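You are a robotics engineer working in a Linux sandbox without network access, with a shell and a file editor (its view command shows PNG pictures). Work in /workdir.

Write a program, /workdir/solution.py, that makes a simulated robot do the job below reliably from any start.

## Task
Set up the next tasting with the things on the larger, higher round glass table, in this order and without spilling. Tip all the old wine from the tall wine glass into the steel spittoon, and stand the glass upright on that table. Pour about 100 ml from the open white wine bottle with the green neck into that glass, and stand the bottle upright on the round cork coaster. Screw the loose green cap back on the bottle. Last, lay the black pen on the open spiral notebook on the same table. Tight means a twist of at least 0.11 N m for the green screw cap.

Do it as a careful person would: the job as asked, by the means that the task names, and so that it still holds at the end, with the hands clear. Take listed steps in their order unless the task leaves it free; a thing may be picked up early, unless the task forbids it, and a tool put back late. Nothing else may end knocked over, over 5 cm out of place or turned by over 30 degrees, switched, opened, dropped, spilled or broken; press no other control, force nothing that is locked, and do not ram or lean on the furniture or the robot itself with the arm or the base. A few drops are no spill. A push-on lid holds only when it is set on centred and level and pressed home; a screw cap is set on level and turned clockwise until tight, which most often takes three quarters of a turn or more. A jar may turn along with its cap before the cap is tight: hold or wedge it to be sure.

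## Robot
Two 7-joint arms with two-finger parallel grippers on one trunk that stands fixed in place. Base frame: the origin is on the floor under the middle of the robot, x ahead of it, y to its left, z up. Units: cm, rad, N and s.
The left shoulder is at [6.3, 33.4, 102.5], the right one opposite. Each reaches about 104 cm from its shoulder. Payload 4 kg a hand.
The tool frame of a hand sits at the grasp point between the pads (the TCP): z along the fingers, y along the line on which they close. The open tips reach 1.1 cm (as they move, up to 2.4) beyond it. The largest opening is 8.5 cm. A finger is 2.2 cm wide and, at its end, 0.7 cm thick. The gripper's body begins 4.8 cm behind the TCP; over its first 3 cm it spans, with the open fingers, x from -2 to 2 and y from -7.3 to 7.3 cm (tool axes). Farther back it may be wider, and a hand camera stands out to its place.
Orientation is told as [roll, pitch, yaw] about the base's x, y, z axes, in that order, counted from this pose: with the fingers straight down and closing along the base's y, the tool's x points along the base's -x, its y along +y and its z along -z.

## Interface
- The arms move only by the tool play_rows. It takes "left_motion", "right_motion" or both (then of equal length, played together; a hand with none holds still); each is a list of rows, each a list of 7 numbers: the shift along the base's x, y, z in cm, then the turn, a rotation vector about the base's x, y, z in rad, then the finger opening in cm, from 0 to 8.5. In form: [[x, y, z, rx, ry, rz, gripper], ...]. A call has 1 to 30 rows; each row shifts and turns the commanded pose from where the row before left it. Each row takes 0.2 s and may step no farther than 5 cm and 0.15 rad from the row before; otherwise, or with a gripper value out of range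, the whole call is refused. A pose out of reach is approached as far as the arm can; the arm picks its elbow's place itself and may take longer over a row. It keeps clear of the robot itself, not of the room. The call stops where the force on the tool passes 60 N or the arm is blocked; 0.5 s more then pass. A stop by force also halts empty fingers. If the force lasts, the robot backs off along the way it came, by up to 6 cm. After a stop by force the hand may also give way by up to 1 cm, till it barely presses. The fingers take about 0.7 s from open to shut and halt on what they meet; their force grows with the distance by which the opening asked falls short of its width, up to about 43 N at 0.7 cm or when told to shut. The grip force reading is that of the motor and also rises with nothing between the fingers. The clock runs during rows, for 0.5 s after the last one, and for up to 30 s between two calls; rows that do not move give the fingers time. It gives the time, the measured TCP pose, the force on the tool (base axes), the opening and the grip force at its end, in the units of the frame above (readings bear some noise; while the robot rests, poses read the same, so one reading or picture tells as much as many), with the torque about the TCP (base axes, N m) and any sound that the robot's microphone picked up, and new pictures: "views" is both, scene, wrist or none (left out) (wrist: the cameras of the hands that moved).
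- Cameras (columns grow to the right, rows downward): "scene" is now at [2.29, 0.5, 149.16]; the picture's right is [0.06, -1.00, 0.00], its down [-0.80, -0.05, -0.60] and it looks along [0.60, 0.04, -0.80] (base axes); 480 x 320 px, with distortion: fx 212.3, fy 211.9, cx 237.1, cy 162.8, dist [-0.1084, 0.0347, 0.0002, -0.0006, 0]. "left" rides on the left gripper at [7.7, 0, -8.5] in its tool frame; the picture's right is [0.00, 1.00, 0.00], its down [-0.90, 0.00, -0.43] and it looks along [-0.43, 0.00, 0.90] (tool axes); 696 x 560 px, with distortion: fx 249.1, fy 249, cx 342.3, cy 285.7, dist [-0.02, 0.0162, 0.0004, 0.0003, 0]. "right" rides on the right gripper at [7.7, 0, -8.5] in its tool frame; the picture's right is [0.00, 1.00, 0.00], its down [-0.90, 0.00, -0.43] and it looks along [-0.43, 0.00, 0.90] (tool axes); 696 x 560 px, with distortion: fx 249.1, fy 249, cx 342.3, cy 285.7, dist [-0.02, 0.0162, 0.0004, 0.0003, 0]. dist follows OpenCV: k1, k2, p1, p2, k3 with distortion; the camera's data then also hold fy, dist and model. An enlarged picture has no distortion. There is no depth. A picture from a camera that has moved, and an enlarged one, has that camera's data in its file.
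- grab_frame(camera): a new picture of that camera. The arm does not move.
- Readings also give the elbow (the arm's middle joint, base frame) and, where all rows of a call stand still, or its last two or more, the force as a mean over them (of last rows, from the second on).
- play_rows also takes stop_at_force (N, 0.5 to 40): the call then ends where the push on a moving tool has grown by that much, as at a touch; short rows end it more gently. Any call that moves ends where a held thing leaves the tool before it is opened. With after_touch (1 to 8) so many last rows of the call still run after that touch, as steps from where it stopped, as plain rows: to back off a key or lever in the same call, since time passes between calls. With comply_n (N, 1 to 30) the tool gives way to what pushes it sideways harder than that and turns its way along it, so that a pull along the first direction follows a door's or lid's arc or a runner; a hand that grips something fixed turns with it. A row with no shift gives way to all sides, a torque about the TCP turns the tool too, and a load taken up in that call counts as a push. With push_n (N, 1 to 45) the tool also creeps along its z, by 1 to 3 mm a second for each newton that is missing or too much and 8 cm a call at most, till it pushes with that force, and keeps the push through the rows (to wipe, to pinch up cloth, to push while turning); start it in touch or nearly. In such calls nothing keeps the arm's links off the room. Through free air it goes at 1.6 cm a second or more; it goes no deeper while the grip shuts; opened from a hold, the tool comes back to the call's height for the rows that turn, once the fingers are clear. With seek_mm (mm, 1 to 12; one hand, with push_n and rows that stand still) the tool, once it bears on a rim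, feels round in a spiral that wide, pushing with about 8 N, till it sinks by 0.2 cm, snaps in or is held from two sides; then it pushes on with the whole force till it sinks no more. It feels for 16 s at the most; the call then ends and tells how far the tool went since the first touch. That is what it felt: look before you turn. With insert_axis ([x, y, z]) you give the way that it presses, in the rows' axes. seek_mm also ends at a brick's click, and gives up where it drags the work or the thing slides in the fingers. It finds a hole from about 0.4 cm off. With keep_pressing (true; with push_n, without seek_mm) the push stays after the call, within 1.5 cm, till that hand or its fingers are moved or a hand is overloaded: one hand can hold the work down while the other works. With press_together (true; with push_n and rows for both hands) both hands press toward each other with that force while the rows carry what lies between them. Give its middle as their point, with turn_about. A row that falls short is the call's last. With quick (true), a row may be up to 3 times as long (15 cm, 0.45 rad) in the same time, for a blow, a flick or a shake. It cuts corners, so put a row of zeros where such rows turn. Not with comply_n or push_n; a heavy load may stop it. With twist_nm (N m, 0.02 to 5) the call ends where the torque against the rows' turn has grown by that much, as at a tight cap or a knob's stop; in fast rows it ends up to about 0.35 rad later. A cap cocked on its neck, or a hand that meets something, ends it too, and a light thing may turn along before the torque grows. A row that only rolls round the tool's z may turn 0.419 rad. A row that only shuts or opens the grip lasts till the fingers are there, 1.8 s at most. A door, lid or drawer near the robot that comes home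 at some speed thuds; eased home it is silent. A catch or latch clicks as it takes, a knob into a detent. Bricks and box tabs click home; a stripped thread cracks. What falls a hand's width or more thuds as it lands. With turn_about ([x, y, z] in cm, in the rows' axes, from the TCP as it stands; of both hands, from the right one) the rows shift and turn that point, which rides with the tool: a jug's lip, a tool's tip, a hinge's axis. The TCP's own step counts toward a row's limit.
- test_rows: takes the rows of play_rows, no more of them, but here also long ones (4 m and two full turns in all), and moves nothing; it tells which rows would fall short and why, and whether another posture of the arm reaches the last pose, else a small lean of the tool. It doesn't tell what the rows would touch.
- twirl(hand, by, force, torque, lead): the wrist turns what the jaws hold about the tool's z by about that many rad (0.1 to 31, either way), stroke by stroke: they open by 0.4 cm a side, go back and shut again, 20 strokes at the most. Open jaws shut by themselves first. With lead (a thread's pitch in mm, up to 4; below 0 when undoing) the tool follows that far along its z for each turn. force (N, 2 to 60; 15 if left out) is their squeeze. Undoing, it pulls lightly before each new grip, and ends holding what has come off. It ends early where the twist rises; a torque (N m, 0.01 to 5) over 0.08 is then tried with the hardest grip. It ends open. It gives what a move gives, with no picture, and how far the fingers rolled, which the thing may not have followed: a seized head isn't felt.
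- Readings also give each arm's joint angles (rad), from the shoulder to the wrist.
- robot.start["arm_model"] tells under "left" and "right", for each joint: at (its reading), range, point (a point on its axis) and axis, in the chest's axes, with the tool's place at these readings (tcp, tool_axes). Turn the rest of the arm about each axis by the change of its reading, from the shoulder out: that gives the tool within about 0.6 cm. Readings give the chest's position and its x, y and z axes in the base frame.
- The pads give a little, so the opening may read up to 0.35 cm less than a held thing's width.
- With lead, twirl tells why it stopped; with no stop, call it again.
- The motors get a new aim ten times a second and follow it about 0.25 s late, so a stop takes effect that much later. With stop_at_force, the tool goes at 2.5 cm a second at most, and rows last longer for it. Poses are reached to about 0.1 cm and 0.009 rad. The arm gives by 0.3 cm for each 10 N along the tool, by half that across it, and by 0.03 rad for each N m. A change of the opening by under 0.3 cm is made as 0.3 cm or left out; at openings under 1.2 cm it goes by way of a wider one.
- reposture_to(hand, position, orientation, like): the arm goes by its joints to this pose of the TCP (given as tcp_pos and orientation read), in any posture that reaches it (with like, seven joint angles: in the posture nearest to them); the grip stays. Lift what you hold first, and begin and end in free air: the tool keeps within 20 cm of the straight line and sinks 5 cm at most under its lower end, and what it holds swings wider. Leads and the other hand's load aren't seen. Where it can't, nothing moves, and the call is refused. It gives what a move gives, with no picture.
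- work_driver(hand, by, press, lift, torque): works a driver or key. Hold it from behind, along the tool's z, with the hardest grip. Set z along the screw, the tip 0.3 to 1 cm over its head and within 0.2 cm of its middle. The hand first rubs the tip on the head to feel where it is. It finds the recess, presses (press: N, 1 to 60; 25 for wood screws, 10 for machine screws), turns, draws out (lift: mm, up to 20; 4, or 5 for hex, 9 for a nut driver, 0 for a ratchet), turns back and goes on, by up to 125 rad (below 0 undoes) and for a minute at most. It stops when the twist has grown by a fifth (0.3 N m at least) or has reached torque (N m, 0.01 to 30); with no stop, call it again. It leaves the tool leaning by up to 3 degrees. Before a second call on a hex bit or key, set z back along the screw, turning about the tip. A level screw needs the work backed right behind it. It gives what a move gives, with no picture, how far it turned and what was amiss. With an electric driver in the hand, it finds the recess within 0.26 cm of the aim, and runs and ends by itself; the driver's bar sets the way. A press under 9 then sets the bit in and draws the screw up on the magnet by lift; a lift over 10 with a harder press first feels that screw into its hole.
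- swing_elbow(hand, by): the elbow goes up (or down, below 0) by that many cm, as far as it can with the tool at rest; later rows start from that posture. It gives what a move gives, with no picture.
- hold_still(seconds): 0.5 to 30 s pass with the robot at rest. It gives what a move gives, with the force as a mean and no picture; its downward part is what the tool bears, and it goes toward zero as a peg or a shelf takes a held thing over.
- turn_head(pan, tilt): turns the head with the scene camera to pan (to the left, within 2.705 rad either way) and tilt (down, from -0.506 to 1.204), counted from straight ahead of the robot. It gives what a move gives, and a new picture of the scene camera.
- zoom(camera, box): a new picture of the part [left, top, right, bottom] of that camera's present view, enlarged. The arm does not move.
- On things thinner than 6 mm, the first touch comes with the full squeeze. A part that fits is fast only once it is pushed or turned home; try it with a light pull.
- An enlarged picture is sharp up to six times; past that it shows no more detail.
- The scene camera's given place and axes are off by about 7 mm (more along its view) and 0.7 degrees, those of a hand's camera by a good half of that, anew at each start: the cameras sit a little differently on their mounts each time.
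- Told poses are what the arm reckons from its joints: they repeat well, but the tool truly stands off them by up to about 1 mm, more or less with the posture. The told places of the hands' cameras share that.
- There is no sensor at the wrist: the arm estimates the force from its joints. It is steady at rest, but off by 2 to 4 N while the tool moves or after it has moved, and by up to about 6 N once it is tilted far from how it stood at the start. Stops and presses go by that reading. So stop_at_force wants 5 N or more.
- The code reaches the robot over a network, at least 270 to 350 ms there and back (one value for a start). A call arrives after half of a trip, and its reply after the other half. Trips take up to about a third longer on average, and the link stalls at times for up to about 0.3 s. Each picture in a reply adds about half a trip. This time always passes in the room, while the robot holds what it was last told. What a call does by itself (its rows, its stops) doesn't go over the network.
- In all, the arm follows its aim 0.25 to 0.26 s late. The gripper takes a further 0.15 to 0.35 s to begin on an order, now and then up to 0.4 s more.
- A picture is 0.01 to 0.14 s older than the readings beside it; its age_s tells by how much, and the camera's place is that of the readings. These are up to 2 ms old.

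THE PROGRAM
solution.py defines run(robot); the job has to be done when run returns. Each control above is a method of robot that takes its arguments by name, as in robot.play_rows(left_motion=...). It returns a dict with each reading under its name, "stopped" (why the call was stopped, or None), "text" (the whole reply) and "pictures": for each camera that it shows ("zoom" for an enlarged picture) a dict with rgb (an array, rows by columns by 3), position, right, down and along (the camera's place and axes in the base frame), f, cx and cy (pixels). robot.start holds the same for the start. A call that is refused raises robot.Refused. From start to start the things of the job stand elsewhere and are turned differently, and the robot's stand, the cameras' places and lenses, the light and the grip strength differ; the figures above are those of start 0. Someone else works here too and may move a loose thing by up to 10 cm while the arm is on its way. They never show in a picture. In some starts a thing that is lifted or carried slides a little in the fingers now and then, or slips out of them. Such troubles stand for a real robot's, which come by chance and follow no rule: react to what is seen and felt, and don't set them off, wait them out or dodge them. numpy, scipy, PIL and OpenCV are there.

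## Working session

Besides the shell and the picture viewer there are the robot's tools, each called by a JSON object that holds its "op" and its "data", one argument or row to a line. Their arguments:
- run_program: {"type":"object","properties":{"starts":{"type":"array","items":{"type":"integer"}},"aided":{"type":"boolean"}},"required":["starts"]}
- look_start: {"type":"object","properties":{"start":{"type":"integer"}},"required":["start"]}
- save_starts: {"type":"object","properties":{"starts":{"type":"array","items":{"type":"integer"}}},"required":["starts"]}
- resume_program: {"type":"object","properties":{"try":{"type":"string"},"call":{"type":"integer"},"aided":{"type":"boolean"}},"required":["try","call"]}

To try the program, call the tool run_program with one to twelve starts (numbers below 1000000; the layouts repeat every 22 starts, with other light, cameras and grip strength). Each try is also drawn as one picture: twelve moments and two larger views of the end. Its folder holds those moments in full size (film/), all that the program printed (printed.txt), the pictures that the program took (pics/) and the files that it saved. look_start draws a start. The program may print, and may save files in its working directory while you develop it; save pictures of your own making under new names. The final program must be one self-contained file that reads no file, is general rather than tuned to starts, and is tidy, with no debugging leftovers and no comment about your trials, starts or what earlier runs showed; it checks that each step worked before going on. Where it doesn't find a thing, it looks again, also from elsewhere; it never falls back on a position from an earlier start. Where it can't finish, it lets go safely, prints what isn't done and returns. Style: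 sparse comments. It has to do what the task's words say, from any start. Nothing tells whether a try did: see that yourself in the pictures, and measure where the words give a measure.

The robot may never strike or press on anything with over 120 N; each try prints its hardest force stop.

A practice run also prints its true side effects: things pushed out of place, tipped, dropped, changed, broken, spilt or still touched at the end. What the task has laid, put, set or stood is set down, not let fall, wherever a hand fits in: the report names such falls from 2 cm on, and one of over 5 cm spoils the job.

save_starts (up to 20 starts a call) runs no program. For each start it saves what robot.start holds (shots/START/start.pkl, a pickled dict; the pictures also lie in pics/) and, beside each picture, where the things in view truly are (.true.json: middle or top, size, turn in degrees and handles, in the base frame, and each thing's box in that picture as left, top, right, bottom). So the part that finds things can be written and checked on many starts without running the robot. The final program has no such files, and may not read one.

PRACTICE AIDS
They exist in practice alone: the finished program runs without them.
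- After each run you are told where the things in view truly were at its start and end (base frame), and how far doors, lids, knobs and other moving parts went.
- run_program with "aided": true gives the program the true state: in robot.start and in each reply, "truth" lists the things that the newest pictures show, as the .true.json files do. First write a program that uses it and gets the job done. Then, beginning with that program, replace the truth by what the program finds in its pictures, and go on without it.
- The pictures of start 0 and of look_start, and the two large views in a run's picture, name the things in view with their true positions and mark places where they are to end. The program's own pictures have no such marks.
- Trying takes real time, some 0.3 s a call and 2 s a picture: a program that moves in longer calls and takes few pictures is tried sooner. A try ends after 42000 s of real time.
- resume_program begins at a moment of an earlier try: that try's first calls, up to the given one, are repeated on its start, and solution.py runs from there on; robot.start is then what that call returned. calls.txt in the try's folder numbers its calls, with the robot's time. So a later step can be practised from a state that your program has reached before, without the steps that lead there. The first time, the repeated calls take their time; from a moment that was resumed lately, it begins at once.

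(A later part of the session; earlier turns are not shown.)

```bash
cd /workdir; cat dev/src/30_view.py dev/src/35_fit.py
```

```text
# ---------------------------------------------------------------- pictures

def hidden(eye, points, balls, cylinders):
    """Which points one of the balls or cylinders hides from the eye."""
    rays = (points.reshape(-1, 3) - eye).astype(np.float32)
    length = np.linalg.norm(rays, axis=1)
    covered = np.zeros(len(rays), bool)
    offsets, size = balls[:, :3] - eye, balls[:, 3] + .25
    distance = np.linalg.norm(offsets, axis=1)
    for offset, d, r in zip(offsets.astype(np.float32), distance, size):
        if d > r + .5:
            covered |= (rays @ offset > length * np.sqrt(d * d - r * r)) & (length > d - r)
    rise = np.where(np.abs(rays[:, 2]) < 1e-4, 1e-4, rays[:, 2])
    flat = (rays[:, :2] ** 2).sum(1) + 1e-6
    for x, y, r, bottom, top in cylinders:
        offset = (np.array([x, y]) - eye[:2]).astype(np.float32)
        ends = (bottom - eye[2]) / rise, (top - eye[2]) / rise
        enter, leave = np.maximum(np.minimum(*ends), 0), np.minimum(np.maximum(*ends), 1)
        t = np.clip(rays[:, :2] @ offset / flat, enter, leave)
        covered |= (enter < leave) & (((rays[:, :2] * t[:, None] - offset) ** 2).sum(1) < (r + .3) ** 2)
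    return covered.reshape(points.shape[:-1])


class View:
    """A picture with its camera. `mount` is that camera's error: a shift and a turn in its own axes."""

    def __init__(self, picture, camera, mount, blockers):
        self.camera, self.mount, self.blockers = camera, mount, blockers
        self.rgb = picture['rgb'].astype(np.float32)
        self.told_position = np.array(picture['position'], float)
        self.told_axes = Rotation.from_matrix([picture['right'], picture['down'], picture['along']]).as_matrix()
        self.focal = np.array([picture['f'], picture.get('fy', picture['f'])])
        self.centre = np.array([picture['cx'], picture['cy']])
        self.dist = np.array(picture.get('dist', np.zeros(5)))
        self.table_colour = None
        self.blurred = {}

    @property
    def position(self):
        return self.told_position + self.mount[:3] @ self.told_axes

    def project(self, points, mount=None):
        mount = self.mount if mount is None else mount
        local = ((points - self.told_position) @ self.told_axes.T - mount[:3]) @ Rotation.from_rotvec(mount[3:]).as_matrix()
        xy = np.clip(local[..., :2] / np.maximum(local[..., 2:], 1e-3), -3, 3)
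        if self.dist.any():
            x, y = xy[..., 0], xy[..., 1]
            (k1, k2, p1, p2, _), r = self.dist, x * x + y * y
            xy = xy * (1 + k1 * r + k2 * r * r)[..., None]
            xy += np.stack([2 * p1 * x * y + p2 * (r + 2 * x * x), p1 * (r + 2 * y * y) + 2 * p2 * x * y], -1)
        return xy * self.focal + self.centre

    def pixel_size(self, point):
        return float(np.linalg.norm(point - self.position) / self.focal[0])

    def sample(self, points, blur=0.):
        """The colours at a two-dimensional array of points, blurred over so many cm, and which are in the picture."""
        sigma = round(max(.6, blur / self.pixel_size(points.reshape(-1, 3).mean(0))), 1)
        if sigma not in self.blurred:
            self.blurred[sigma] = cv2.GaussianBlur(self.rgb, (0, 0), sigma)
        uv = self.project(points).astype(np.float32)
        inside = ((uv > 1) & (uv < np.array(self.rgb.shape[1::-1]) - 2)).all(-1)
        return cv2.remap(self.blurred[sigma], uv, None, cv2.INTER_LINEAR, borderMode=cv2.BORDER_REPLICATE), inside

    def tint(self, colours):
        """Log colours relative to the table top's."""
        return np.log(colours + 12) - np.log(self.table_colour + 12)

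    def hidden(self, points, cylinders=()):
        return hidden(self.position, points, self.blockers, cylinders)


class Cameras:
    def __init__(self, link, arms):
        self.link, self.arms = link, arms
        self.mounts = {name: np.zeros(6) for name in CAMERAS}
        self.wide = {name: self.view(link.robot.start['pictures'][name], name) for name in self.mounts}
        self.start_poses = {name: arm.pose for name, arm in arms.items()}

    def view(self, picture, camera, subject=None):
        return View(picture, camera, self.mounts[camera], np.vstack([arm.balls(subject) for arm in self.arms.values()]))

    def on_tool(self, camera):
        """The pose of a hand's camera in its tool frame."""
        view = self.wide[camera]
        return np.linalg.inv(self.start_poses[camera]) @ pose(view.told_position, view.told_axes.T)

    def motion(self, camera):
        """How a camera has moved since the start."""
        return self.arms[camera].pose @ np.linalg.inv(self.start_poses[camera]) if camera in HANDS else np.eye(4)

    def eye(self, camera):
        return carry(self.motion(camera), self.wide[camera].position)

    def in_sight(self, camera, points, cylinders, subject=None):
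        wide = self.wide[camera]
        uv = wide.project(carry(np.linalg.inv(self.motion(camera)), points))
        blockers = np.vstack([arm.balls(subject) for arm in self.arms.values()])
        return ((uv > 0) & (uv < wide.rgb.shape[1::-1])).all(1) & ~hidden(self.eye(camera), points, blockers, cylinders)

    def look(self, camera, points, subject=None):
        """A picture enlarged on the points, or None if they are outside the camera's field."""
        wide, points = self.wide[camera], carry(np.linalg.inv(self.motion(camera)), points)
        size = np.array(wide.rgb.shape[1::-1])
        uv = wide.project(points)
        low, high = np.clip(uv.min(0), 0, size), np.clip(uv.max(0), 0, size)
        if (high - low).min() < 3:
            return None
        half = size / 2 * np.clip(((high - low) / size).max(), 1 / 6, 1)
        middle = np.clip((low + high) / 2, half, size - half)
        box = [int(round(v)) for v in (*(middle - half), *(middle + half))]
        if half[0] > .42 * size[0]:
            return self.view(self.link('grab_frame', camera=camera)['pictures'][camera], camera, subject)
        return self.view(self.link('zoom', camera=camera, box=box)['pictures']['zoom'], camera, subject)


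def around(xy, radius, bottom, top):
    """Points on a cylinder, to aim a camera at."""
    rim = radius * heading(np.arange(0, 360, 30))
    return np.vstack([at(xy, bottom) + rim, at(xy, top) + rim])
# ---------------------------------------------------------------- finding things

# What marks a thing out, as a function of its tint; each is about 1 on the thing and 0 or less on the table.
def green(t):
    return (t[..., 1] - np.maximum(t[..., 0], t[..., 2])) / .3


def orange(t):
    return np.minimum((t[..., 0] - t[..., 2]) / .7, (t[..., 0] - t[..., 1]) / .35)


def yellow(t):
    return (t[..., 1] - t[..., 2]) / .15


def bright(t):
    return t[..., :2].mean(-1) / .2


def dark(t):
    return -t.mean(-1) / 1.2


def black(t):
    return np.clip(dark(t) * 2.5 - 1.9, 0, 1)


def thin(t):
    return cv2.morphologyEx(dark(t), cv2.MORPH_TOPHAT, cv2.getStructuringElement(cv2.MORPH_ELLIPSE, (9, 9))) * 2.5


def outline(name, eye):
    """A thing's edges as seen from eye, in its own frame. Each part: its mark, points, outward directions, tangents."""
    def ring(mark, r, z, n, side=0):
        """A level circle, or only its near (1) or far (-1) part, where it bounds a wall."""
        out = heading(np.arange(n) * 360 / n)
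        out = out[side * (out @ eye - r) >= 0]
        return mark, r * out + z * UP, out - side * UP / 2, np.cross(UP, out)

    def walls(mark, r0, z0, r1, z1, n):
        r, z = np.tile(np.linspace((r0, z0), (r1, z1), n), (2, 1)).T
        slope = (r1 - r0) / (z1 - z0)
        cosine = (r - slope * (z - eye[2])) / np.hypot(*eye[:2])
        out = heading(bearing(eye) + np.repeat([-1, 1], n) * np.degrees(np.arccos(cosine.clip(-1, 1))))
        keep = abs(cosine) < .9
        return mark, (r[:, None] * out + z[:, None] * UP)[keep], out[keep], (slope * out + UP)[keep]

    def line(mark, a, b, out, n):
        return mark, np.linspace(a, b, n), np.tile(out, (n, 1)), np.tile(b - a, (n, 1))

    if name == 'table':
        return [ring(bright, TABLE_R, 0, 90, -1), ring(bright, TABLE_R, -.4, 90, 1)]
    if name == 'coaster':
        return [ring(orange, COASTER_R - .04, COASTER_H, 40)]
    if name == 'cap':
        return [ring(green, CAP_R - .06, CAP_H - .05, 20, -1), ring(green, CAP_R - .06, 0, 20, 1), walls(green, CAP_R, .3, CAP_R, CAP_H - .3, 4)]
    if name == 'bottle':
        return [ring(green, NECK_R, SLEEVE[0], 24, 1), walls(green, NECK_R, SLEEVE[0] + .4, NECK_R, SLEEVE[1] - .4, 12)]
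    if name == 'spittoon':
        return [ring(black, 5.92, SPITTOON_H, 48, -1), ring(black, 5.98, SPITTOON_H + .1, 48, 1), ring(None, 5.4, 0, 30, 1),
                walls(None, 5.53, 1, 6.09, 7.5, 8), walls(None, 6.14, 8.5, 6.28, 19, 8)]
    if name == 'glass':
        return [ring(None, FOOT_R, .15, 36), ring(None, RIM_R - .04, GLASS_H, 20), ring(None, 4.2, 12.35, 24, 1),
                walls(None, 4.11, 14, 2.85, GLASS_H - .6, 12), walls(None, .32, 2.5, .32, 7.5, 8)]
    if name == 'pen':
        side, half = unit(np.cross([1, 0, 0], eye - PEN_R * UP)), np.array([.35 * PEN_LENGTH, 0, 0])
        return [line(dark, PEN_R * (UP + s * side) - half, PEN_R * (UP + s * side) + half, s * side, 14) for s in (-1, 1)]
    corners = np.array([(x * BOOK_SIZE[0] / 2, y * BOOK_SIZE[1] / 2, PAGE_H) for x, y in ((1, 1), (-1, 1), (-1, -1), (1, -1))])
    return [line(bright, .95 * a + .05 * b, .05 * a + .95 * b, (a + b) * (1, 1, 0), 14) for a, b in zip(corners, np.roll(corners, -1, 0))]


class Sighting:
    """How strong an edge one view shows at each offset across a thing's outline."""

    def __init__(self, view, name, place, reach, cylinders):
        self.view, self.name = view, name
        marks, *parts = zip(*outline(name, carry(np.linalg.inv(place), view.position)))
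        part = np.repeat(np.arange(len(marks)), [len(p) for p in parts[0]])
        points, outward, tangents = (np.vstack(p) @ place[:3, :3].T for p in parts)
        points += place[:3, 3]
        normals = unit(np.cross(tangents, points - view.position))
        normals *= np.sign((normals * outward).sum(1, keepdims=True))
        self.pixel = view.pixel_size(points.mean(0))
        self.step = max(self.pixel / 2, .02)
        n = int(np.ceil(reach / self.step))
        self.offsets = np.arange(-n, n + 1) * self.step
        colours, inside = view.sample(points[:, None] + normals[:, None] * (np.arange(-n - 4, n + 5) * self.step)[:, None])
        strength = np.linalg.norm(colours[:, 2:-6] - colours[:, 6:-2], axis=-1) / np.linalg.norm(view.table_colour) / .03
        for i, mark in enumerate(marks):
            if mark:
                marked = mark(view.tint(colours[part == i]))
                strength[part == i] *= np.clip((marked[:, :-8] - marked[:, 8:]) * 4 - .6, 0, 1) / 2
        seen = inside[:, n + 4] & ~view.hidden(points, cylinders)
        self.points, self.normals, self.strength = points[seen], normals[seen], (strength * inside[:, 4:-4])[seen]
        self.part = part[seen]

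    def edges(self):
        """The offset of the best edge at each point, and whether there is one."""
        rows = np.arange(len(self.points))
        k = (np.sqrt(self.strength) * (1 - .5 * (self.offsets / self.offsets[-1]) ** 2)).argmax(1).clip(1, len(self.offsets) - 2)
        before, peak, after = (self.strength[rows, k + i] for i in (-1, 0, 1))
        fine = (before - after) / np.minimum(before - 2 * peak + after, -1e-6) / 2
        return self.offsets[k] + fine.clip(-1, 1) * self.step, (peak > 1) & (abs(fine) < 1)

    def agreement(self, shifts):
        """How much edge lies on the outline after each of the shifts."""
        k = np.rint((shifts @ self.normals.T - self.offsets[0]) / self.step).astype(int).clip(0, len(self.offsets) - 1)
        return (self.strength / (1 + self.strength))[np.arange(len(self.points)), k].sum(1)


def adjust(sightings, places, priors, mounts=None):
    """One robust least-squares step that moves the places, and the cameras' mounts if given, onto the edges seen.

    priors gives for each thing its expected place and how far it may be off: three shifts, three turns.
    """
    keys = [*priors, *(mounts or ())]
    column = {key: slice(6 * i, 6 * i + 6) for i, key in enumerate(keys)}
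    spread, known = np.zeros(6 * len(keys)), np.zeros(6 * len(keys))
    for name, (expected, freedom) in priors.items():
        spread[column[name]], known[column[name]] = freedom, np.concatenate(difference(places[name], expected))
    for name, mount in (mounts or {}).items():
        spread[column[name]], known[column[name]] = MOUNT_ERROR[name], -mount
    blocks, offsets = [], []
    for s in sightings:
        offset, found = s.edges()
        points, normals = s.points[found], s.normals[found]
        block = np.zeros((len(points), len(spread)))
        block[:, column[s.name]] = np.hstack([normals, np.cross(points - places[s.name][:3, 3], normals)])
        if mounts:
            axes = s.view.told_axes.T
            block[:, column[s.view.camera]] = -np.hstack([normals @ axes, np.cross(points - s.view.position, normals) @ axes])
        noise = np.hypot(EDGE_ERROR.get(s.name, .04), s.pixel / 2)
        blocks.append(block * spread / noise)
        offsets.append(offset[found] / noise)
    a, b = np.vstack(blocks), np.concatenate(offsets)
    prior = known / np.maximum(spread, 1e-9) * (spread > 0)
    step = np.zeros(len(spread))
    for softness in (8, 4, 2, 1.5, 1, 1, 1):
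        weights = .3 / (1 + ((b - a @ step) / softness) ** 2)
        step = np.linalg.solve((a.T * weights) @ a + np.eye(len(step)), (a.T * weights) @ b + prior)
    step *= spread
    for name in priors:
        shift, spin = np.split(step[column[name]], 2)
        places[name] = pose(places[name][:3, 3] + shift, Rotation.from_rotvec(spin).as_matrix() @ places[name][:3, :3])
    for name, mount in (mounts or {}).items():
        mount += step[column[name]]


class Chart:
    """A square map of a level plane, on which the views vote for where a thing is."""

    def __init__(self, centre, half, z, cell=.4):
        self.cell, steps = cell, np.arange(-half, half, cell)
        self.points = np.stack(np.broadcast_arrays(centre[0] + steps[:, None], centre[1] + steps, z), -1)
        self.radius = np.hypot(steps[:, None], steps)

    def stencil(self, half, yaw=0.):
        """Coordinates along and across yaw, for a kernel."""
        n = int(half / self.cell)
        x, y = np.mgrid[-n:n + 1, -n:n + 1] * self.cell
        c, s, _ = heading(yaw)
        return c * x + s * y, c * y - s * x

    def layers(self, views, cylinders):
        for view in views:
            colours, inside = view.sample(self.points, self.cell / 2)
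            if inside.any():
                yield view.tint(colours), inside & ~view.hidden(self.points, cylinders)

    def evidence(self, views, mark, cylinders=()):
        """From -1 to 1 for each view that sees a cell, summed; and the number of those views."""
        votes, count = np.zeros((2, *self.radius.shape))
        for tint, seen in self.layers(views, cylinders):
            votes += seen * np.clip(2 * mark(tint) - 1, -1, 1)
            count += seen
        return votes, count

    @staticmethod
    def mean(votes, kernel):
        return cv2.filter2D(votes, -1, kernel / kernel.sum(), borderType=cv2.BORDER_CONSTANT)

    def blob(self, votes, inner, outer):
        return self.mean(votes, inner) - self.mean(votes, outer & ~inner) / 2

    def disc(self, votes, radius, margin):
        r = np.hypot(*self.stencil(radius + margin))
        return self.blob(votes, r < radius, r < radius + margin)

    def circle(self, views, radius, cylinders, contrast):
        """How well edges of any kind line up on a circle round each cell."""
        x, y = self.stencil(radius + 1)
        band = np.exp(-((np.hypot(x, y) - radius) / self.cell / 1.2) ** 2)
        kernel = band / band.sum() * np.exp(-2j * np.arctan2(y, x))
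        field = np.zeros(self.radius.shape, complex)
        for tint, seen in self.layers(views, cylinders):
            dx, dy = np.gradient(tint, axis=(0, 1))
            squared = ((dx + 1j * dy) ** 2).sum(-1)
            field += seen * squared / (abs(squared) + contrast ** 2)
        return cv2.filter2D(field.real.copy(), -1, kernel.real.copy()) - cv2.filter2D(field.imag.copy(), -1, kernel.imag.copy())

    def peaks(self, scores, yaws=(0,), count=3):
        """The best places on a stack of score maps, one map for each yaw."""
        best, found = np.max(scores, 0), []
        for _ in range(count):
            cell = np.unravel_index(best.argmax(), best.shape)
            found.append(pose(at(self.points[cell], TABLE_Z), turn(UP, yaws[np.argmax([s[cell] for s in scores])])))
            best = np.where(np.linalg.norm(self.points - self.points[cell], axis=-1) < 2, -np.inf, best)
        return found
```

```bash
cd /workdir; cat dev/src/40_scene.py dev/src/50_steps.py
```

```text
class Scene:
    """Where the things stand, as the cameras last showed."""

    def __init__(self, cameras):
        self.cameras, self.places, self.lost, self.table_colours = cameras, {}, set(), {}

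    def spot(self, name):
        return self.places[name][:3, 3]

    def cylinders(self, skip=(), names=('bottle', 'spittoon', 'glass')):
        return np.array([(*carry(place, (low + high) / 2 * UP)[:2], r, place[2, 3] + low, place[2, 3] + high)
                         for name, place in self.places.items() if name in names and name not in skip
                         for r, low, high in SHAPES[name]]).reshape(-1, 5)

    def flat_cylinders(self, skip=()):
        """The table, then the low things on it."""
        rows = [(*self.spot('table')[:2], TABLE_R, TABLE_Z - 3, TABLE_Z), *self.cylinders(skip, ('cap', 'coaster'))]
        patches = {'pen': ([(x, 0, 0) for x in np.linspace(-6.3, 6.3, 12)], .8, 2 * PEN_R),
                   'notebook': ([(x, y, 0) for x in np.linspace(-13, 13, 8) for y in np.linspace(-8, 8, 5)], 2.9, 1.2)}
        for name, (points, r, height) in patches.items():
            if name in self.places and name not in skip:
                rows += [(x, y, r, TABLE_Z, z + height) for x, y, z in carry(self.places[name], points)]
        return np.array(rows)

    def room(self):
        return np.vstack([STAND, np.add(FURNITURE, (*self.spot('table')[:2], 0, 0, 0))])

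    def expose(self, view):
        """Notes what colour the bare table has in a view."""
        chart = Chart(self.spot('table'), TABLE_R, TABLE_Z, 1)
        points = chart.points[chart.radius < TABLE_R - 2]
        points = points[to_cylinders(np.pad(points, ((0, 0), (0, 1)))[:, None], self.flat_cylinders()[1:]) > .5]
        colours, inside = view.sample(points[None])
        colours = colours[inside & ~view.hidden(points, self.cylinders())]
        colours = colours[colours[:, 1] > 1.08 * colours[:, 0]]
        if len(colours) > 15:
            self.table_colours[view.camera] = np.median(colours[colours.sum(1) >= np.percentile(colours.sum(1), 25)], 0)
        view.table_colour = self.table_colours.get(view.camera, TABLE_COLOUR)
        return view

    def find_table(self, views):
        chart = Chart((57, 0), 55, TABLE_Z, .7)
        for view in views:
            view.table_colour = TABLE_COLOUR
        self.places['table'] = chart.peaks([chart.circle(views, TABLE_R, (), .2)])[0]
        self.fit(['table'], [self.expose(view) for view in views], (3, 1.5))

    def candidates(self, name, views):
        table, tall = self.spot('table'), self.cylinders([name])
        height = {'bottle': np.mean(SLEEVE), 'spittoon': SPITTOON_H, 'cap': 1.2}.get(name, .6)
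        chart = Chart(table, TABLE_R + (16 if name == 'notebook' else 5), TABLE_Z + height, .25 if name in ('pen', 'glass') else .4)
        beyond = 99. * (chart.radius > TABLE_R + (3 if name == 'notebook' else -1))
        if name == 'glass':
            charts = [(Chart(table, TABLE_R + 5, TABLE_Z + z, .25), r) for z, r in ((.15, FOOT_R), (12.5, 4.2), (GLASS_H, RIM_R))]
            taken = np.min([np.hypot(*(chart.points[..., :2] - c[:2]).T).T - c[2] for c in tall] + [chart.radius + 9], 0) < 2.5
            return chart.peaks([sum(c.circle(views, r, tall, .02) for c, r in charts) - beyond - 99 * taken], count=4)
        if name == 'notebook':
            pages, spine = (chart.evidence(views, mark, tall) for mark in (bright, lambda t: -t.mean(-1) * 4))
            pages, spine, yaws, scores = pages[0] / (pages[1] + .5), spine[0] / (spine[1] + .5), np.arange(0, 180, 5), []
            for yaw in yaws:
                x, y = np.abs(chart.stencil(22, yaw))
                edge = np.maximum(x - BOOK_SIZE[0] / 2, y - BOOK_SIZE[1] / 2)
                scores.append(chart.blob(pages, edge < 0, edge < 2.5) + chart.blob(spine, (x < .5) & (edge < 0), (x < 3) & (edge < 0)) / 3 - beyond)
            return chart.peaks(scores, yaws, 1)
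        if name == 'pen':
            votes, count = chart.evidence(views, thin, tall)
            usable = chart.radius < TABLE_R - .3
            for x, y, r, _, _ in self.cylinders((), ('cap', 'coaster')):
                usable &= np.hypot(chart.points[..., 0] - x, chart.points[..., 1] - y) > r + .5
            if 'notebook' in self.places:
                x, y, _ = np.abs(carry(np.linalg.inv(self.places['notebook']), chart.points)).transpose(2, 0, 1)
                edge = np.maximum(x - BOOK_SIZE[0] / 2, y - BOOK_SIZE[1] / 2)
                usable = usable & (edge > 1.2) | (edge < -.6) & (x > 1.3)
            votes, yaws, scores = votes / (count + .5), np.arange(0, 180, 4), []
            votes = np.where(usable, np.maximum(votes, votes / 2), -.1)
            for yaw in yaws:
                x, y = np.abs(chart.stencil(9, yaw))
                bar, flanks = (x < 6) & (y < .4), (x < 6) & (y > .9) & (y < 1.6)
                scores.append(chart.mean(votes, bar) - chart.mean(np.maximum(votes, 0), flanks) - beyond)
            return chart.peaks(scores, yaws)
        mark, radius = {'bottle': (green, NECK_R), 'spittoon': (black, 5.9), 'coaster': (orange, COASTER_R), 'cap': (green, CAP_R)}[name]
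        return chart.peaks([chart.disc(chart.evidence(views, mark, tall)[0], radius, 2) - beyond])

    def sightings(self, name, views, reach):
        return [Sighting(view, name, self.places[name], reach, self.cylinders([name])) for view in views]

    def fit(self, names, views, reaches=(.6, .35, .3), calibrate=False):
        priors = {name: (self.places[name], FREEDOM.get(name, (3, 3, 0, 0, 0, 0))) for name in names}
        for reach in reaches:
            adjust([s for name in names for s in self.sightings(name, views, reach)], self.places, priors,
                   self.cameras.mounts if calibrate else None)

    def settle(self, name, views, reach=1.5):
        """Slides a thing onto the edges near its place. Returns the share of its outline that shows, and how much is in view."""
        if name in ('pen', 'notebook', 'spittoon'):
            self.fit([name], views, (reach, reach, .8))
        else:
            shifts = Chart((0, 0), reach, 0, .1).points.reshape(-1, 3)
            score = sum(s.agreement(shifts) for s in self.sightings(name, views, 1.5 * reach))
            self.places[name] = shifted(self.places[name], shifts[np.argmax(score - .3 * np.linalg.norm(shifts, axis=1))])
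        self.fit([name], views, (.4, .3))
        return self.support(name, views)

    def support(self, name, views):
        hits = []
        for s in self.sightings(name, views, .8):
            offsets, found = s.edges()
            hits += list(found & (abs(offsets) < max(2 * EDGE_ERROR.get(name, .07), s.pixel)))
        return float(np.mean(hits)) if hits else 0., len(hits)

    def find(self, name, views):
        """Searches the whole table for a thing; if that fails its old place is kept."""
        old, rated = self.places.get(name), []
        for self.places[name] in self.candidates(name, views):
            share, count = self.settle(name, views)
            if share >= SUPPORT[name] and count >= 10:
                rated.append((share, self.places[name]))
        del self.places[name]
        if rated or old is not None:
            self.places[name] = max(rated[:1 if name != 'glass' else None], key=lambda r: r[0])[1] if rated else old
        (self.lost.discard if rated else self.lost.add)(name)
        return bool(rated)

    def confirm(self, name, views, unless_within=0.):
        """Whether the views show a thing at about its place, which is then made exact; None if they cannot tell."""
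        old = self.places[name]
        share, count = self.settle(name, views, 1.2)
        seen = share >= SUPPORT[name] and count >= 10
        if not seen or np.linalg.norm(self.spot(name) - old[:3, 3]) < unless_within:
            self.places[name] = old
        return seen or (False if count >= 20 else None)

    def look(self, cameras, points, subject=None):
        views = (self.cameras.look(camera, points, subject) for camera in cameras)
        return [self.expose(view) for view in views if view]

    def overview(self, cameras=CAMERAS):
        return self.look(cameras, around(self.spot('table'), TABLE_R + 2, TABLE_Z, TABLE_Z + SPITTOON_H))

    def close_up(self, name, cameras):
        """Enlarged views of a thing, from those cameras that have some of it in sight."""
        place, views = self.places[name], []
        for camera in cameras:
            points = carry(place, np.vstack([part[1] for part in outline(name, carry(np.linalg.inv(place), self.cameras.eye(camera)))]))
            if self.cameras.in_sight(camera, points, self.cylinders([name]), name).sum() >= 10:
                views += self.look([camera], np.vstack([points + 2.5 * s * e for s in (-1, 1) for e in np.eye(3)]), name)
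        return views

    def watch(self, cameras=CAMERAS):
        """Looks whether anything has been moved, and finds it anew."""
        views = self.overview(cameras)
        for name in [name for name in SUPPORT if name in self.places]:
            seen = self.confirm(name, views, .6)
            if seen:
                self.lost.discard(name)
            elif seen is False or name in self.lost:
                self.find(name, views)
        return views

    def inspect(self, name, cameras, unless_within=0.):
        """Takes a thing's exact place from close by."""
        views = self.close_up(name, cameras)
        if not (views and self.confirm(name, views, unless_within)):
            self.lost.add(name)
            raise Trouble(f'the {name} is not where it was')
        return views

    def in_hand(self, arm, cameras, freedom):
        """Measures how the held thing sits in the fingers; freedom is how far it may have slid, in the base frame."""
        name = arm.held
        self.places[name] = start = arm.pose @ arm.grip
        views = self.close_up(name, cameras)
        for reach in (2, 1.5, .8, .4, .3) if views else ():
            adjust(self.sightings(name, views, reach), self.places, {name: (start, freedom)})
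        share, count = self.support(name, views)
        place = self.places.pop(name)
        seen = share >= SUPPORT[name] and count >= 8
        if seen:
            arm.grip = np.linalg.inv(arm.pose) @ place
        return seen

    def blank_page(self, views):
        """Which half of the notebook, along its x, has no blue writing: the pad rather than the cover."""
        x, y = np.mgrid[-14:14:.1, -9.5:9.5:.1]
        points, ink = carry(self.places['notebook'], np.stack([x, y, 0 * x + PAGE_H], -1)), 0
        for view in views:
            colours, inside = view.sample(points)
            tint = view.tint(colours)
            blue = tint[..., 2] - tint[..., :2].mean(-1)
            seen = inside & ~view.hidden(points, self.cylinders()) & (abs(x) > 1.5)
            if seen.any():
                ink += (np.sign(x) * np.clip(blue - np.median(blue[seen]) - .08, 0, .1))[seen].sum()
        return -1 if ink > 0 else 1
# ---------------------------------------------------------------- handling

class Handler:
    """Looking round, taking things and putting them down."""

    def __init__(self, robot):
        self.link = Link(robot)
        self.arms = {name: Arm(self.link, name) for name in HANDS}
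        self.left, self.right = self.arms.values()
        self.cameras = Cameras(self.link, self.arms)
        self.scene = Scene(self.cameras)
        self.planner = Planner(self.arms, self.scene)

    def views_from_above(self, vantage):
        """Takes the free hands to a vantage point over the table, and looks."""
        ahead, aside, height, yaw = VANTAGES[vantage % len(VANTAGES)]
        for arm in self.arms.values():
            if not arm.held:
                goal = pose(self.scene.spot('table') + (ahead, aside * arm.side, height), hanging_hand(yaw * arm.side))
                posture = arm.posture_for(goal, HANGING)
                if posture is not None and not (arm.aim[2, 2] < -.9 and self.planner.swings_free(arm, posture)):
                    self.planner.park(arm, HANGING)
                if posture is not None and self.planner.swings_free(arm, posture):
                    self.planner.swing(arm, posture)
        return self.scene.overview()

    def survey(self):
        """Finds the table and the things on it, and with them how the cameras really sit."""
        scene = self.scene
        scene.find_table(list(self.cameras.wide.values()))
        views = scene.overview()
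        for vantage in range(len(VANTAGES)):
            views += self.views_from_above(vantage)
            landmarks = ['spittoon', 'bottle', 'coaster']
            for name in landmarks:
                scene.places[name] = scene.candidates(name, views)[0]
            scene.fit(['table', *landmarks], views, (2, 1.5, 1, .6, .4, .3), calibrate=True)
            missing = [name for name in SUPPORT if not scene.find(name, views)]
            scene.fit([name for name in ('table', *SHAPES) if name not in missing], views, (.35, .3), calibrate=True)
            if not set(missing) - {'pen'}:
                return
            views = views[-3:]
        raise GiveUp(f'the {missing[0]} cannot be found')

    def seek(self, name, first=0):
        """Looks for a thing from one vantage point after another."""
        views = []
        for vantage in range(first, first + len(VANTAGES)):
            views += self.views_from_above(vantage)
            if self.scene.find(name, views):
                return views
        raise GiveUp(f'the {name} cannot be found')

    def locate(self, name):
        """Makes sure that everything is where it is thought to be, and above all this thing."""
        views = self.scene.watch()
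        if name in self.scene.lost or name not in self.scene.places:
            views = self.seek(name)
        return views

    def take(self, arm, name, options, least=.3):
        """Each option has a leg from a place to look from to the grasp, and one that lifts."""
        gap, width = GRASPS[name]
        arm.fingers(gap)
        reach, lift = self.planner.begin(arm, options, f'the {name}', least).legs[:2]
        planned = self.scene.places[name]
        self.scene.inspect(name, [arm.name])
        place = self.scene.places[name]
        mend = place @ np.linalg.inv(planned)
        arm.move(*(mend @ key for key in reach.keys), step=1.5)
        if abs(arm.fingers(0) - width) > .4:
            arm.fingers(gap)
            arm.move(mend @ reach.keys[0], step=1.5)
            self.scene.lost.add(name)
            raise Trouble(f'the fingers missed the {name}')
        arm.held, arm.grip = name, np.linalg.inv(arm.pose) @ self.scene.places.pop(name)
        if name != 'spittoon':
            arm.grip[1, 3] -= carry(arm.grip, UP * np.linalg.inv(arm.grip)[2, 3])[1]
        arm.move(*(mend @ key for key in lift.keys[1:]), step=1)
        self.check_grip(arm)

    def check_grip(self, arm):
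        if arm.held and abs(arm.opening - GRASPS[arm.held][1]) > .45:
            name, arm.held = arm.held, None
            self.scene.lost.add(name)
            raise Trouble(f'the {name} slipped out of the fingers')

    def lower(self, arm, surface):
        """Lowers the held thing until the surface bears it."""
        touched = None
        for _ in range(5):
            above = (arm.pose @ arm.grip)[2, 3] - surface
            if not arm.feel(-(above + 1.5) * UP):
                break
            above = (arm.pose @ arm.grip)[2, 3] - surface
            if above < .35 or touched is not None and touched - above < .3:
                return
            touched = above
        raise Trouble(f'the {arm.held} met nothing to stand on')

    def let_go(self, arm, surface, away):
        """Opens the fingers and draws them off, by a shift in the tool's frame."""
        name, place = arm.held, arm.pose @ arm.grip
        arm.fingers(GRASPS[name][0])
        arm.held = None
        self.scene.places[name] = pose(at(place[:2, 3], surface), turn(UP, bearing(place[:3, 0])))
        arm.move(arm.aim @ pose(away), step=2)

    def side_grasps(self, name, height, pitches):
        """Ways to take an upright thing from the side."""
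        place, (gap, width), options = self.scene.places[name], GRASPS[name], []
        nearest = min(self.scene.cylinders([name]), key=lambda c: apart(c, place[:2, 3]) - c[2])
        lift = 1.5 * UP + .6 * unit(at(place[:2, 3] - nearest[:2], 0))
        for yaw, pitch in product(range(-120, 121, 8), pitches):
            grasp = pose(place[:3, 3] + height * UP, level_hand(yaw) @ turn((0, -1, 0), pitch))
            legs = [Leg([grasp @ pose((0, 0, -9)), grasp], gap, None, (name,)), Leg([grasp, shifted(grasp, lift)], width, None, (name,))]
            options.append(Option(legs))
        return options

    def stand(self, arm, spots, surface, skip=()):
        """Stands the held thing on the first of the spots that the hand can serve."""
        name, load, options = arm.held, arm.load, []
        for (cost, spot), yaw in product(spots, range(0, 360, 8)):
            down = arm.holding(pose(at(spot, surface), turn(UP, yaw)))
            if down[0, 2] > -.6:
                legs = [Leg([shifted(down, 3 * UP), down], arm.opening, load, ('table', *skip)),
                        Leg([down, down @ pose((0, 0, -9))], GRASPS[name][0], None, skip)]
                options.append(Option(legs, cost + abs(bearing(turn(UP, -bearing(arm.aim[:3, 2])) @ down[:3, 2])) / 30))
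        self.planner.begin(arm, options, f'a place for the {name}')
        self.check_grip(arm)
```

```bash
cd /workdir; cat dev/src/60_job.py dev/src/70_finish.py
```

```text
# ---------------------------------------------------------------- the job

def tipped(lip, towards, degrees, height, radius, yaw):
    """The place of a vessel, turned by yaw and tipped towards a bearing, whose rim has its lowest point at lip."""
    tilt = turn(heading(towards + 90), degrees)
    return pose(lip - tilt @ (radius * heading(towards) + height * UP), tilt @ turn(UP, yaw))


def tipping_legs(grip, places, gap, load, skip):
    """From upright through the places; the first swing is about the hand."""
    keys = [place @ np.linalg.inv(grip) for place in places]
    upright = Rotation.align_vectors([UP], [places[0][:3, 2]])[0].as_matrix()
    return [Leg([pose(keys[0][:3, 3], upright @ keys[0][:3, :3]), *keys], gap, load, skip)]


def millilitres(level):
    z = np.linspace(BOWL[0, 0], max(level, BOWL[0, 0]), 100)
    return float(np.mean(np.pi * np.interp(z, *BOWL.T) ** 2) * (z[-1] - z[0]))


class Gauge:
    """Reads the wine's level from a resting camera, by what has changed since the glass was empty."""

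    def __init__(self, view, foot):
        self.heights, across = np.arange(9.6, 18, .04), np.arange(-4, 4, .08)
        self.distance, self.eye = apart(view.position, foot), view.position[2] - foot[2]
        self.points = foot + self.heights[:, None, None] * UP + across[:, None] * heading(bearing(foot - view.position) + 90)
        self.bowl = abs(across) < .85 * np.interp(self.heights, *BOWL.T)[:, None]
        self.empty = self.patch(view)

    def patch(self, view):
        return np.log(view.sample(self.points, .05)[0] + 25)

    def read(self, view):
        change = self.patch(view) - self.empty
        change = np.linalg.norm(change - np.median(change[self.heights > 15], (0, 1)), axis=-1)
        filled = (np.clip(change / .08 - 1.2, -1, 1) * self.bowl).sum(1)
        seen = self.heights[np.cumsum(filled).argmax()]
        behind = np.interp(seen, *BOWL.T) * .85 * np.sign(self.eye - seen)
        return millilitres(self.eye - (self.eye - seen) * (1 + behind / self.distance))


class Tasting(Handler):
    def __init__(self, robot):
        super().__init__(robot)
        self.poured = 0.

    def empty_glass(self):
        arm, scene = self.right, self.scene
        if not arm.held:
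            self.locate('glass')
            self.planner.ready(arm, LEVEL)
            self.take(arm, 'glass', self.side_grasps('glass', 6.3, (0, 9)))
        self.locate('spittoon')
        mouth, load, options = carry(scene.places['spittoon'], SPITTOON_H * UP), arm.load, []
        for towards, skew in product(range(0, 360, 15), (-90, -65, -40, 40, 65, 90)):
            yaw = towards + skew - bearing(np.linalg.inv(arm.grip)[:3, 2])
            places = [tipped(mouth - 1.2 * heading(towards) + (2 + max(0, 4.7 * np.tan(np.radians(98 - tilt)))) * UP,
                             towards, tilt, GLASS_H, RIM_R, yaw) for tilt in (65, 80, 96, 112, 130)]
            options.append(Option(tipping_legs(arm.grip, places, arm.opening, load, ()), (90 - abs(skew)) / 8))
        keys = self.planner.begin(arm, options, 'the spittoon').legs[0].keys
        self.check_grip(arm)
        scene.inspect('spittoon', CAMERAS)
        mend = carry(scene.places['spittoon'], SPITTOON_H * UP) - mouth
        keys = [shifted(key, mend) for key in keys]
        try:
            arm.move(*keys[:2], swing=.08)
            arm.play(trace(keys[1:], 1, .03)[1:])
            arm.wait(3)
        finally:
            arm.move(*[key for key in keys if key[2, 0] >= arm.aim[2, 0] - .01][::-1], swing=.08)
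        self.check_grip(arm)

    def bottle_at(self, glass, towards, tilt, yaw):
        over = 1.3 + 3.3 * max(0, np.tan(np.radians(90 - tilt)))
        return tipped(glass + .4 * heading(towards) + (GLASS_H + over) * UP, towards, tilt, BOTTLE_H, MOUTH_R, yaw)

    def pouring_options(self, glass, grip, skip):
        load, options = place_balls(grip, shape_balls('bottle')), []
        for towards, skew in product(range(-180, 1, 12), (30, 50, 70, 90, 105)):
            yaw = towards + skew - bearing(np.linalg.inv(grip)[:3, 2])
            places = [self.bottle_at(glass, towards, tilt, yaw) for tilt in (55, 70, 82, 97)]
            options.append(Option(tipping_legs(grip, places, GRASPS['bottle'][1], load, skip), abs(90 - skew) / 8, (towards, yaw)))
        return options

    def glass_spots(self):
        """Free spots for the glass where the bottle can get at it, each with a cost."""
        scene, table = self.scene, self.scene.spot('table')
        spots = np.array([table + r * heading(a) for r in (9, 13, 17, 20.5) for a in range(150, 330, 10)])
        balls = np.pad(spots + .5 * UP, ((0, 0), (0, 1)), constant_values=FOOT_R)[:, None]
        low, tall = to_cylinders(balls, scene.flat_cylinders()[1:]), to_cylinders(balls + (0, 0, 14, 0), scene.cylinders())
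        coaster = np.linalg.norm(spots - scene.spot('coaster'), axis=1)
        costs = np.maximum(0, 5 - low) ** 2 + np.maximum(0, 8 - tall) ** 2 + np.maximum(0, 19 - coaster) ** 2 / 2
        grip, found = np.linalg.inv(pose(BOTTLE_GRASP * UP, level_hand(0))), []
        for i in np.argsort(costs):
            if low[i] > 1 and tall[i] > 1.5 and all(apart(spots[i], other) > 3.9 for _, other in found):
                pours = self.planner.rank(self.left, self.pouring_options(spots[i], grip, ('arm', 'bottle')), enough=3)
                found.append((costs[i] + (pours[-1].cost if len(pours) == 3 else np.inf), spots[i]))
            if sum(cost < np.inf for cost, _ in found) == 5 or len(found) == 12:
                break
        return [(cost, spot) for cost, spot in found if cost < np.inf]

    def stand_glass(self):
        arm = self.right
        if arm.held:
            self.planner.ready(self.left, LEVEL)
            self.scene.watch()
            self.stand(arm, self.glass_spots(), TABLE_Z)
            self.lower(arm, TABLE_Z)
            self.let_go(arm, TABLE_Z, (0, 0, -9))
        else:
            self.locate('glass')
        self.scene.inspect('glass', CAMERAS)

    def watch_glass(self, towards):
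        """Brings the right hand's camera beside the glass, level with the mark, and returns a gauge."""
        arm, scene, options = self.right, self.scene, []
        glass, camera = scene.spot('glass'), self.cameras.on_tool('right')[:3, 3]
        for side, roll, pitch, distance in product(range(-170, -19, 10), (-90, 90), (0, 12), (22, 26)):
            axes = level_hand(side + 180) @ turn((0, -1, 0), pitch) @ turn(UP, roll)
            eye = glass + distance * heading(side) + 13 * UP
            if not hidden(eye, glass[None] + 12 * UP, np.zeros((0, 4)), scene.cylinders(['glass']) + (0, 0, 3, 0, 0))[0]:
                cost = max(0, 40 - abs(side - towards)) + max(0, abs(side - towards) - 90) + pitch / 6 + distance / 2
                options.append(Option([Leg([pose(eye - axes @ camera, axes)], arm.opening)], cost))
        self.planner.begin(arm, options, 'a view of the glass', 1.5)
        scene.inspect('glass', ['right', 'scene'])

    def side_view(self):
        return self.scene.look(['right'], around(self.scene.spot('glass'), 5, TABLE_Z + 8, TABLE_Z + GLASS_H + 6), 'bottle')[0]

    def pour(self):
        arm, scene = self.left, self.scene
        if not arm.held:
            self.locate('bottle')
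            self.planner.ready(arm, LEVEL)
            self.take(arm, 'bottle', self.side_grasps('bottle', BOTTLE_GRASP, (0,)), .2)
        self.locate('glass')
        best = self.planner.rank(arm, self.pouring_options(scene.spot('glass'), arm.grip, ('arm',)), enough=1)
        if not best:
            raise Trouble('no clear way to pour')
        self.watch_glass(best[0].tag[0])
        option = self.planner.begin(arm, self.pouring_options(scene.spot('glass'), arm.grip, ()), 'the glass')
        upright, first = option.legs[0].keys[:2]
        towards, yaw = option.tag

        def tilted(degrees):
            return arm.holding(self.bottle_at(scene.spot('glass'), towards, degrees, yaw))
        try:
            arm.move(trace([upright, first])[-4], swing=.08)
            self.check_grip(arm)
            scene.inspect('glass', ['right', 'scene'], .3)
            if not scene.in_hand(arm, ['right', 'scene'], (1.5, 1.5, 1.5, 0, 0, 0)):
                raise Trouble('the neck of the bottle cannot be seen')
            arm.move(tilted(58), swing=.06)
            self.dose(arm, tilted, Gauge(self.side_view(), scene.spot('glass')), 58)
        finally:
            tilt = np.degrees(np.arccos((arm.aim @ arm.grip)[2, 2]))
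            arm.move(*[tilted(t) for t in (70, 58) if t < tilt], upright, swing=.08)

    def dose(self, arm, tilted, gauge, tilt):
        """Tips the bottle little by little until the glass holds the measure."""
        start, rate, volume, now = self.poured, 0., self.poured, self.link.now()
        while tilt < 100:
            if rate < 4 or volume < 60 and rate < 7:
                tilt += 3 if tilt < 70 and volume < start + 2 else 1.4 if volume < start + 2 else .7
            arm.play([tilted(tilt)])
            before, then = volume, now
            volume, now = max(volume, start + gauge.read(self.side_view())), self.link.now()
            rate = (volume - before) / (now - then)
            print(f'tilt {tilt:.1f} t {now:.1f} v {volume:.1f} rate {rate:.1f}')
            if volume + rate * 1.2 >= MEASURE - 2:
                arm.play([tilted(tilt - 4), tilted(tilt - 8)])
                arm.wait(1.5)
                self.poured = volume = start + gauge.read(self.side_view())
                print(f'settled {volume:.1f}')
                if volume > MEASURE - 8:
                    return
                rate, now = 0., self.link.now()
        raise GiveUp('the bottle is empty')

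    def stand_bottle(self):
        arm, scene = self.left, self.scene
        if not arm.held:
            self.locate('bottle')
            self.planner.ready(arm, LEVEL)
            self.take(arm, 'bottle', self.side_grasps('bottle', BOTTLE_GRASP, (0,)), .2)
        self.planner.park(self.right, LEVEL)
        self.locate('coaster')
        coaster = scene.spot('coaster')
        spots = [(0, coaster)] + [(25 * r, coaster + r * heading(a)) for r in (.6, 1.2) for a in range(0, 360, 60)]
        self.stand(arm, spots, TABLE_Z + COASTER_H, ('coaster',))
        if scene.confirm('coaster', scene.close_up('coaster', CAMERAS)) is False:
            scene.lost.add('coaster')
            raise Trouble('the coaster is not where it was')
        arm.move(shifted(arm.aim, scene.spot('coaster') - coaster))
        self.lower(arm, TABLE_Z + COASTER_H)
        self.let_go(arm, TABLE_Z + COASTER_H, (0, 0, -9))
        self.planner.park(arm, LEVEL)
        scene.inspect('bottle', CAMERAS)
        if apart(scene.spot('bottle'), scene.spot('coaster')) > 1.6:
            raise Trouble('the bottle does not stand on the coaster')
    def cap_bottle(self):
        arm, scene = self.left, self.scene
        if not arm.held:
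            self.planner.ready(arm, HANGING)
            self.locate('cap')
            options = []
            for yaw in range(0, 360, 10):
                grasp = pose(scene.spot('cap') + CAP_GRASP * UP, hanging_hand(yaw))
                options.append(Option([Leg([shifted(grasp, 6 * UP), shifted(grasp, .6 * UP), grasp], GRASPS['cap'][0], None, ('cap',)),
                                       Leg([grasp, shifted(grasp, 3 * UP)], GRASPS['cap'][1], None, ('cap',))]))
            self.take(arm, 'cap', options)
        self.locate('bottle')
        mouth, load, options = scene.spot('bottle') + BOTTLE_H * UP, arm.load, []
        for yaw in range(0, 360, 15):
            over = arm.holding(pose(mouth + 2 * UP, turn(UP, yaw)))
            options.append(Option([Leg([over @ pose((0, 0, 0), turn(UP, a)) for a in (0, 120, 240)], arm.opening, load)]))
        self.planner.begin(arm, options, 'the neck of the bottle')
        self.check_grip(arm)
        if not scene.in_hand(arm, ['left'], (.5, .5, 0, 0, 0, 0)):
            raise Trouble('the cap cannot be seen in the fingers')
        scene.inspect('bottle', ['left'])
        mouth = scene.spot('bottle') + BOTTLE_H * UP
        arm.move(shifted(arm.aim, mouth + .4 * UP - (arm.aim @ arm.grip)[:3, 3]), step=.8)

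        def depth():
            return mouth[2] - (arm.pose @ arm.grip)[2, 3]
        arm.feel(-2.2 * UP, 10, .1)
        print('cap depth', depth(), arm.reading('contact_force'))
        if depth() < .7:
            arm.play([arm.aim] * 5, push_n=10, seek_mm=4)
            print('cap depth', depth(), arm.reading('contact_force'))
        if depth() < .7:
            arm.move(shifted(arm.aim, 3 * UP), step=1)
            raise Trouble('the cap did not go onto the neck')
        try:
            self.screw(arm, depth)
        finally:
            arm.move(shifted(arm.aim, .4 * UP))
            arm.fingers(GRASPS['cap'][0])
            arm.held = None
            arm.move(shifted(arm.aim, 5 * UP), step=1.5)

    def label(self):
        """What the cameras see of the bottle's label: a brightness for each point, NaN where it is hidden."""
        foot, seen = self.scene.spot('bottle'), []
        for view in self.scene.look(['scene', 'right'], around(foot, BOTTLE_R, foot[2] + 2, foot[2] + 18)):
            points = foot + BOTTLE_R * heading(bearing(view.position - foot) + np.arange(-55, 56, 3)) + np.arange(3, 18, .2)[:, None, None] * UP
            colours, inside = view.sample(points, .15)
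            seen.append(np.where(inside & ~view.hidden(points, self.scene.cylinders(['bottle'])), np.log(colours + 25).mean(-1), np.nan))
        return np.concatenate(seen)

    def screw(self, arm, depth):
        """Turns the cap while pressing on it. Pressed so, the bottle only turns along at twice the twist that is wanted."""
        before = self.label()
        for stroke in range(14):
            if self.link.readings[f"{arm.name} joints allow a turn about the tool's z of"][0] < 1.8:
                arm.move(shifted(arm.aim, .4 * UP))
                arm.fingers(GRASPS['cap'][1] + 1.2)
                arm.move(*[self.about_neck(arm, a) for a in (120, 240)], swing=.15)
                arm.fingers(0)
                arm.move(shifted(arm.aim, -.3 * UP))
            arm.play([arm.aim] * 4 + [self.about_neck(arm, -a) for a in np.linspace(9, 90, 10)] + [self.about_neck(arm, -90)] * 2, push_n=15)
            after = self.label()
            a, b = (np.diff(x, axis=1) for x in (before, after))
            both = np.isfinite(a + b)
            likeness = np.corrcoef(a[both], b[both])[0, 1] if both.sum() > 300 else np.nan
            print('stroke', stroke, 'depth', depth(), 'likeness', likeness, both.sum(), arm.reading('contact_force'), arm.reading('torque'),
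                  self.link.readings[f"{arm.name} joints allow a turn about the tool's z of"])
            if likeness < .5:
                return
            before = after
        raise GiveUp('the cap does not get tight')

    @staticmethod
    def about_neck(arm, degrees):
        axis = (arm.aim @ arm.grip)[:3, 3]
        return pose(axis, turn(UP, degrees)) @ pose(-axis) @ arm.aim

    def pen_grasps(self):
        """Tool poses in the pen's frame, and what each costs."""
        for along, side, tilt in product((0, -2, 2, -4, 4), (0, 180), (0, -15, 15, -30, 30, -45, 45)):
            grasp = pose((0, 0, 0), hanging_hand(side) @ turn((0, 1, 0), tilt))
            corners = carry(grasp, [(x, 0, fingertip(GRASPS['pen'][1])) for x in (-1.1, 1.1)])
            tip = corners.mean(0) if tilt == 0 else corners[corners[:, 2].argmin()]
            yield shifted(grasp, (along, 0, .15) - tip), along ** 2 / 3 + abs(tilt) / 6

    def laying_options(self, grip, page, skip):
        """Ways to lay the pen on the page, over the table."""
        scene, options = self.scene, []
        load, fingers = place_balls(grip, shape_balls('pen')), hand_balls(GRASPS['pen'][0])
        for x, y, yaw, roll in product((5.5, 8, 10.5), (-5, -2.5, 0, 2.5, 5), range(0, 360, 20), (0, -25, 25)):
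            flat = pose((page * x, y, PAGE_H + .3), turn(UP, yaw))
            ends = carry(flat, [(-7, 0, 0), (7, 0, 0)])
            margin = min(np.min(page * ends[:, 0] - 1.5), np.min(np.array(BOOK_SIZE) / 2 - np.abs(ends[:, :2])))
            place = scene.places['notebook'] @ flat @ pose(PEN_R * UP, turn((1, 0, 0), roll)) @ pose(-PEN_R * UP)
            out = apart(place[:3, 3], scene.spot('table'))
            down = place @ np.linalg.inv(grip)
            if margin > .8 and out < TABLE_R - 2 and down[0, 2] > -.3:
                down = shifted(down, max(0, TABLE_Z + PAGE_H + .3 - lowest(down, fingers)) * UP)
                legs = [Leg([shifted(down, 5 * UP), down], GRASPS['pen'][0], load, ('notebook', *skip))]
                options.append(Option(legs, max(0, 3 - margin) * 2 + max(0, out - 20) + abs(roll) / 4))
        return options

    def take_pen(self, page):
        """Takes the pen with a grasp from which it can be laid on the page. Returns the arm, or None if there is no room."""
        place, (gap, width), offers = self.scene.places['pen'], GRASPS['pen'], []
        for arm in self.arms.values():
            options = []
            for local, cost in self.pen_grasps():
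                grasp = place @ local
                legs = [Leg([shifted(grasp @ pose((0, 0, -4)), 3 * UP), grasp @ pose((0, 0, -1.5)), grasp], gap, None, ('pen',)),
                        Leg([grasp, shifted(grasp, 3 * UP)], width, None, ('pen',))]
                options.append(Option(legs, cost, np.linalg.inv(local)))
            for option in self.planner.rank(arm, options, enough=5):
                lays = self.planner.rank(arm, self.laying_options(option.tag, page, ('arm', 'pen')), enough=2)
                if len(lays) == 2:
                    offers.append((option.cost + lays[1].cost, arm, option))
                if sum(a is arm for _, a, _ in offers) == 2:
                    break
        if offers:
            arm = min(offers, key=lambda offer: offer[0])[1]
            self.take(arm, 'pen', [option._replace(cost=cost) for cost, a, option in offers if a is arm])
            return arm

    def lay_pen(self):
        scene = self.scene
        arm = next((arm for arm in self.arms.values() if arm.held == 'pen'), None)
        if not arm:
            self.page = scene.blank_page(self.seek('pen'))
            for hand in self.arms.values():
                self.planner.park(hand, HANGING)
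            arm = self.take_pen(self.page)
            if not arm:
                raise GiveUp('there is no room to take the pen')
        self.locate('notebook')
        planned = scene.places['notebook']
        over, down = self.planner.begin(arm, self.laying_options(arm.grip, self.page, ()), 'the notebook').legs[0].keys
        self.check_grip(arm)
        scene.inspect('notebook', CAMERAS)
        arm.move(scene.places['notebook'] @ np.linalg.inv(planned) @ down, step=1)
        self.let_go(arm, TABLE_Z + PAGE_H, (0, 0, -7))
        scene.inspect('pen', [arm.name])
        self.planner.park(arm, HANGING)


def run(robot):
    job = Tasting(robot)
    for step in (job.survey, job.empty_glass, job.stand_glass, job.pour, job.stand_bottle, job.cap_bottle, job.lay_pen):
        for attempt in range(3):
            try:
                step()
                print('done', step.__name__, job.link.now())
                break
            except Trouble as trouble:
                print('trouble', step.__name__, job.link.now(), trouble)
        else:
            return
```

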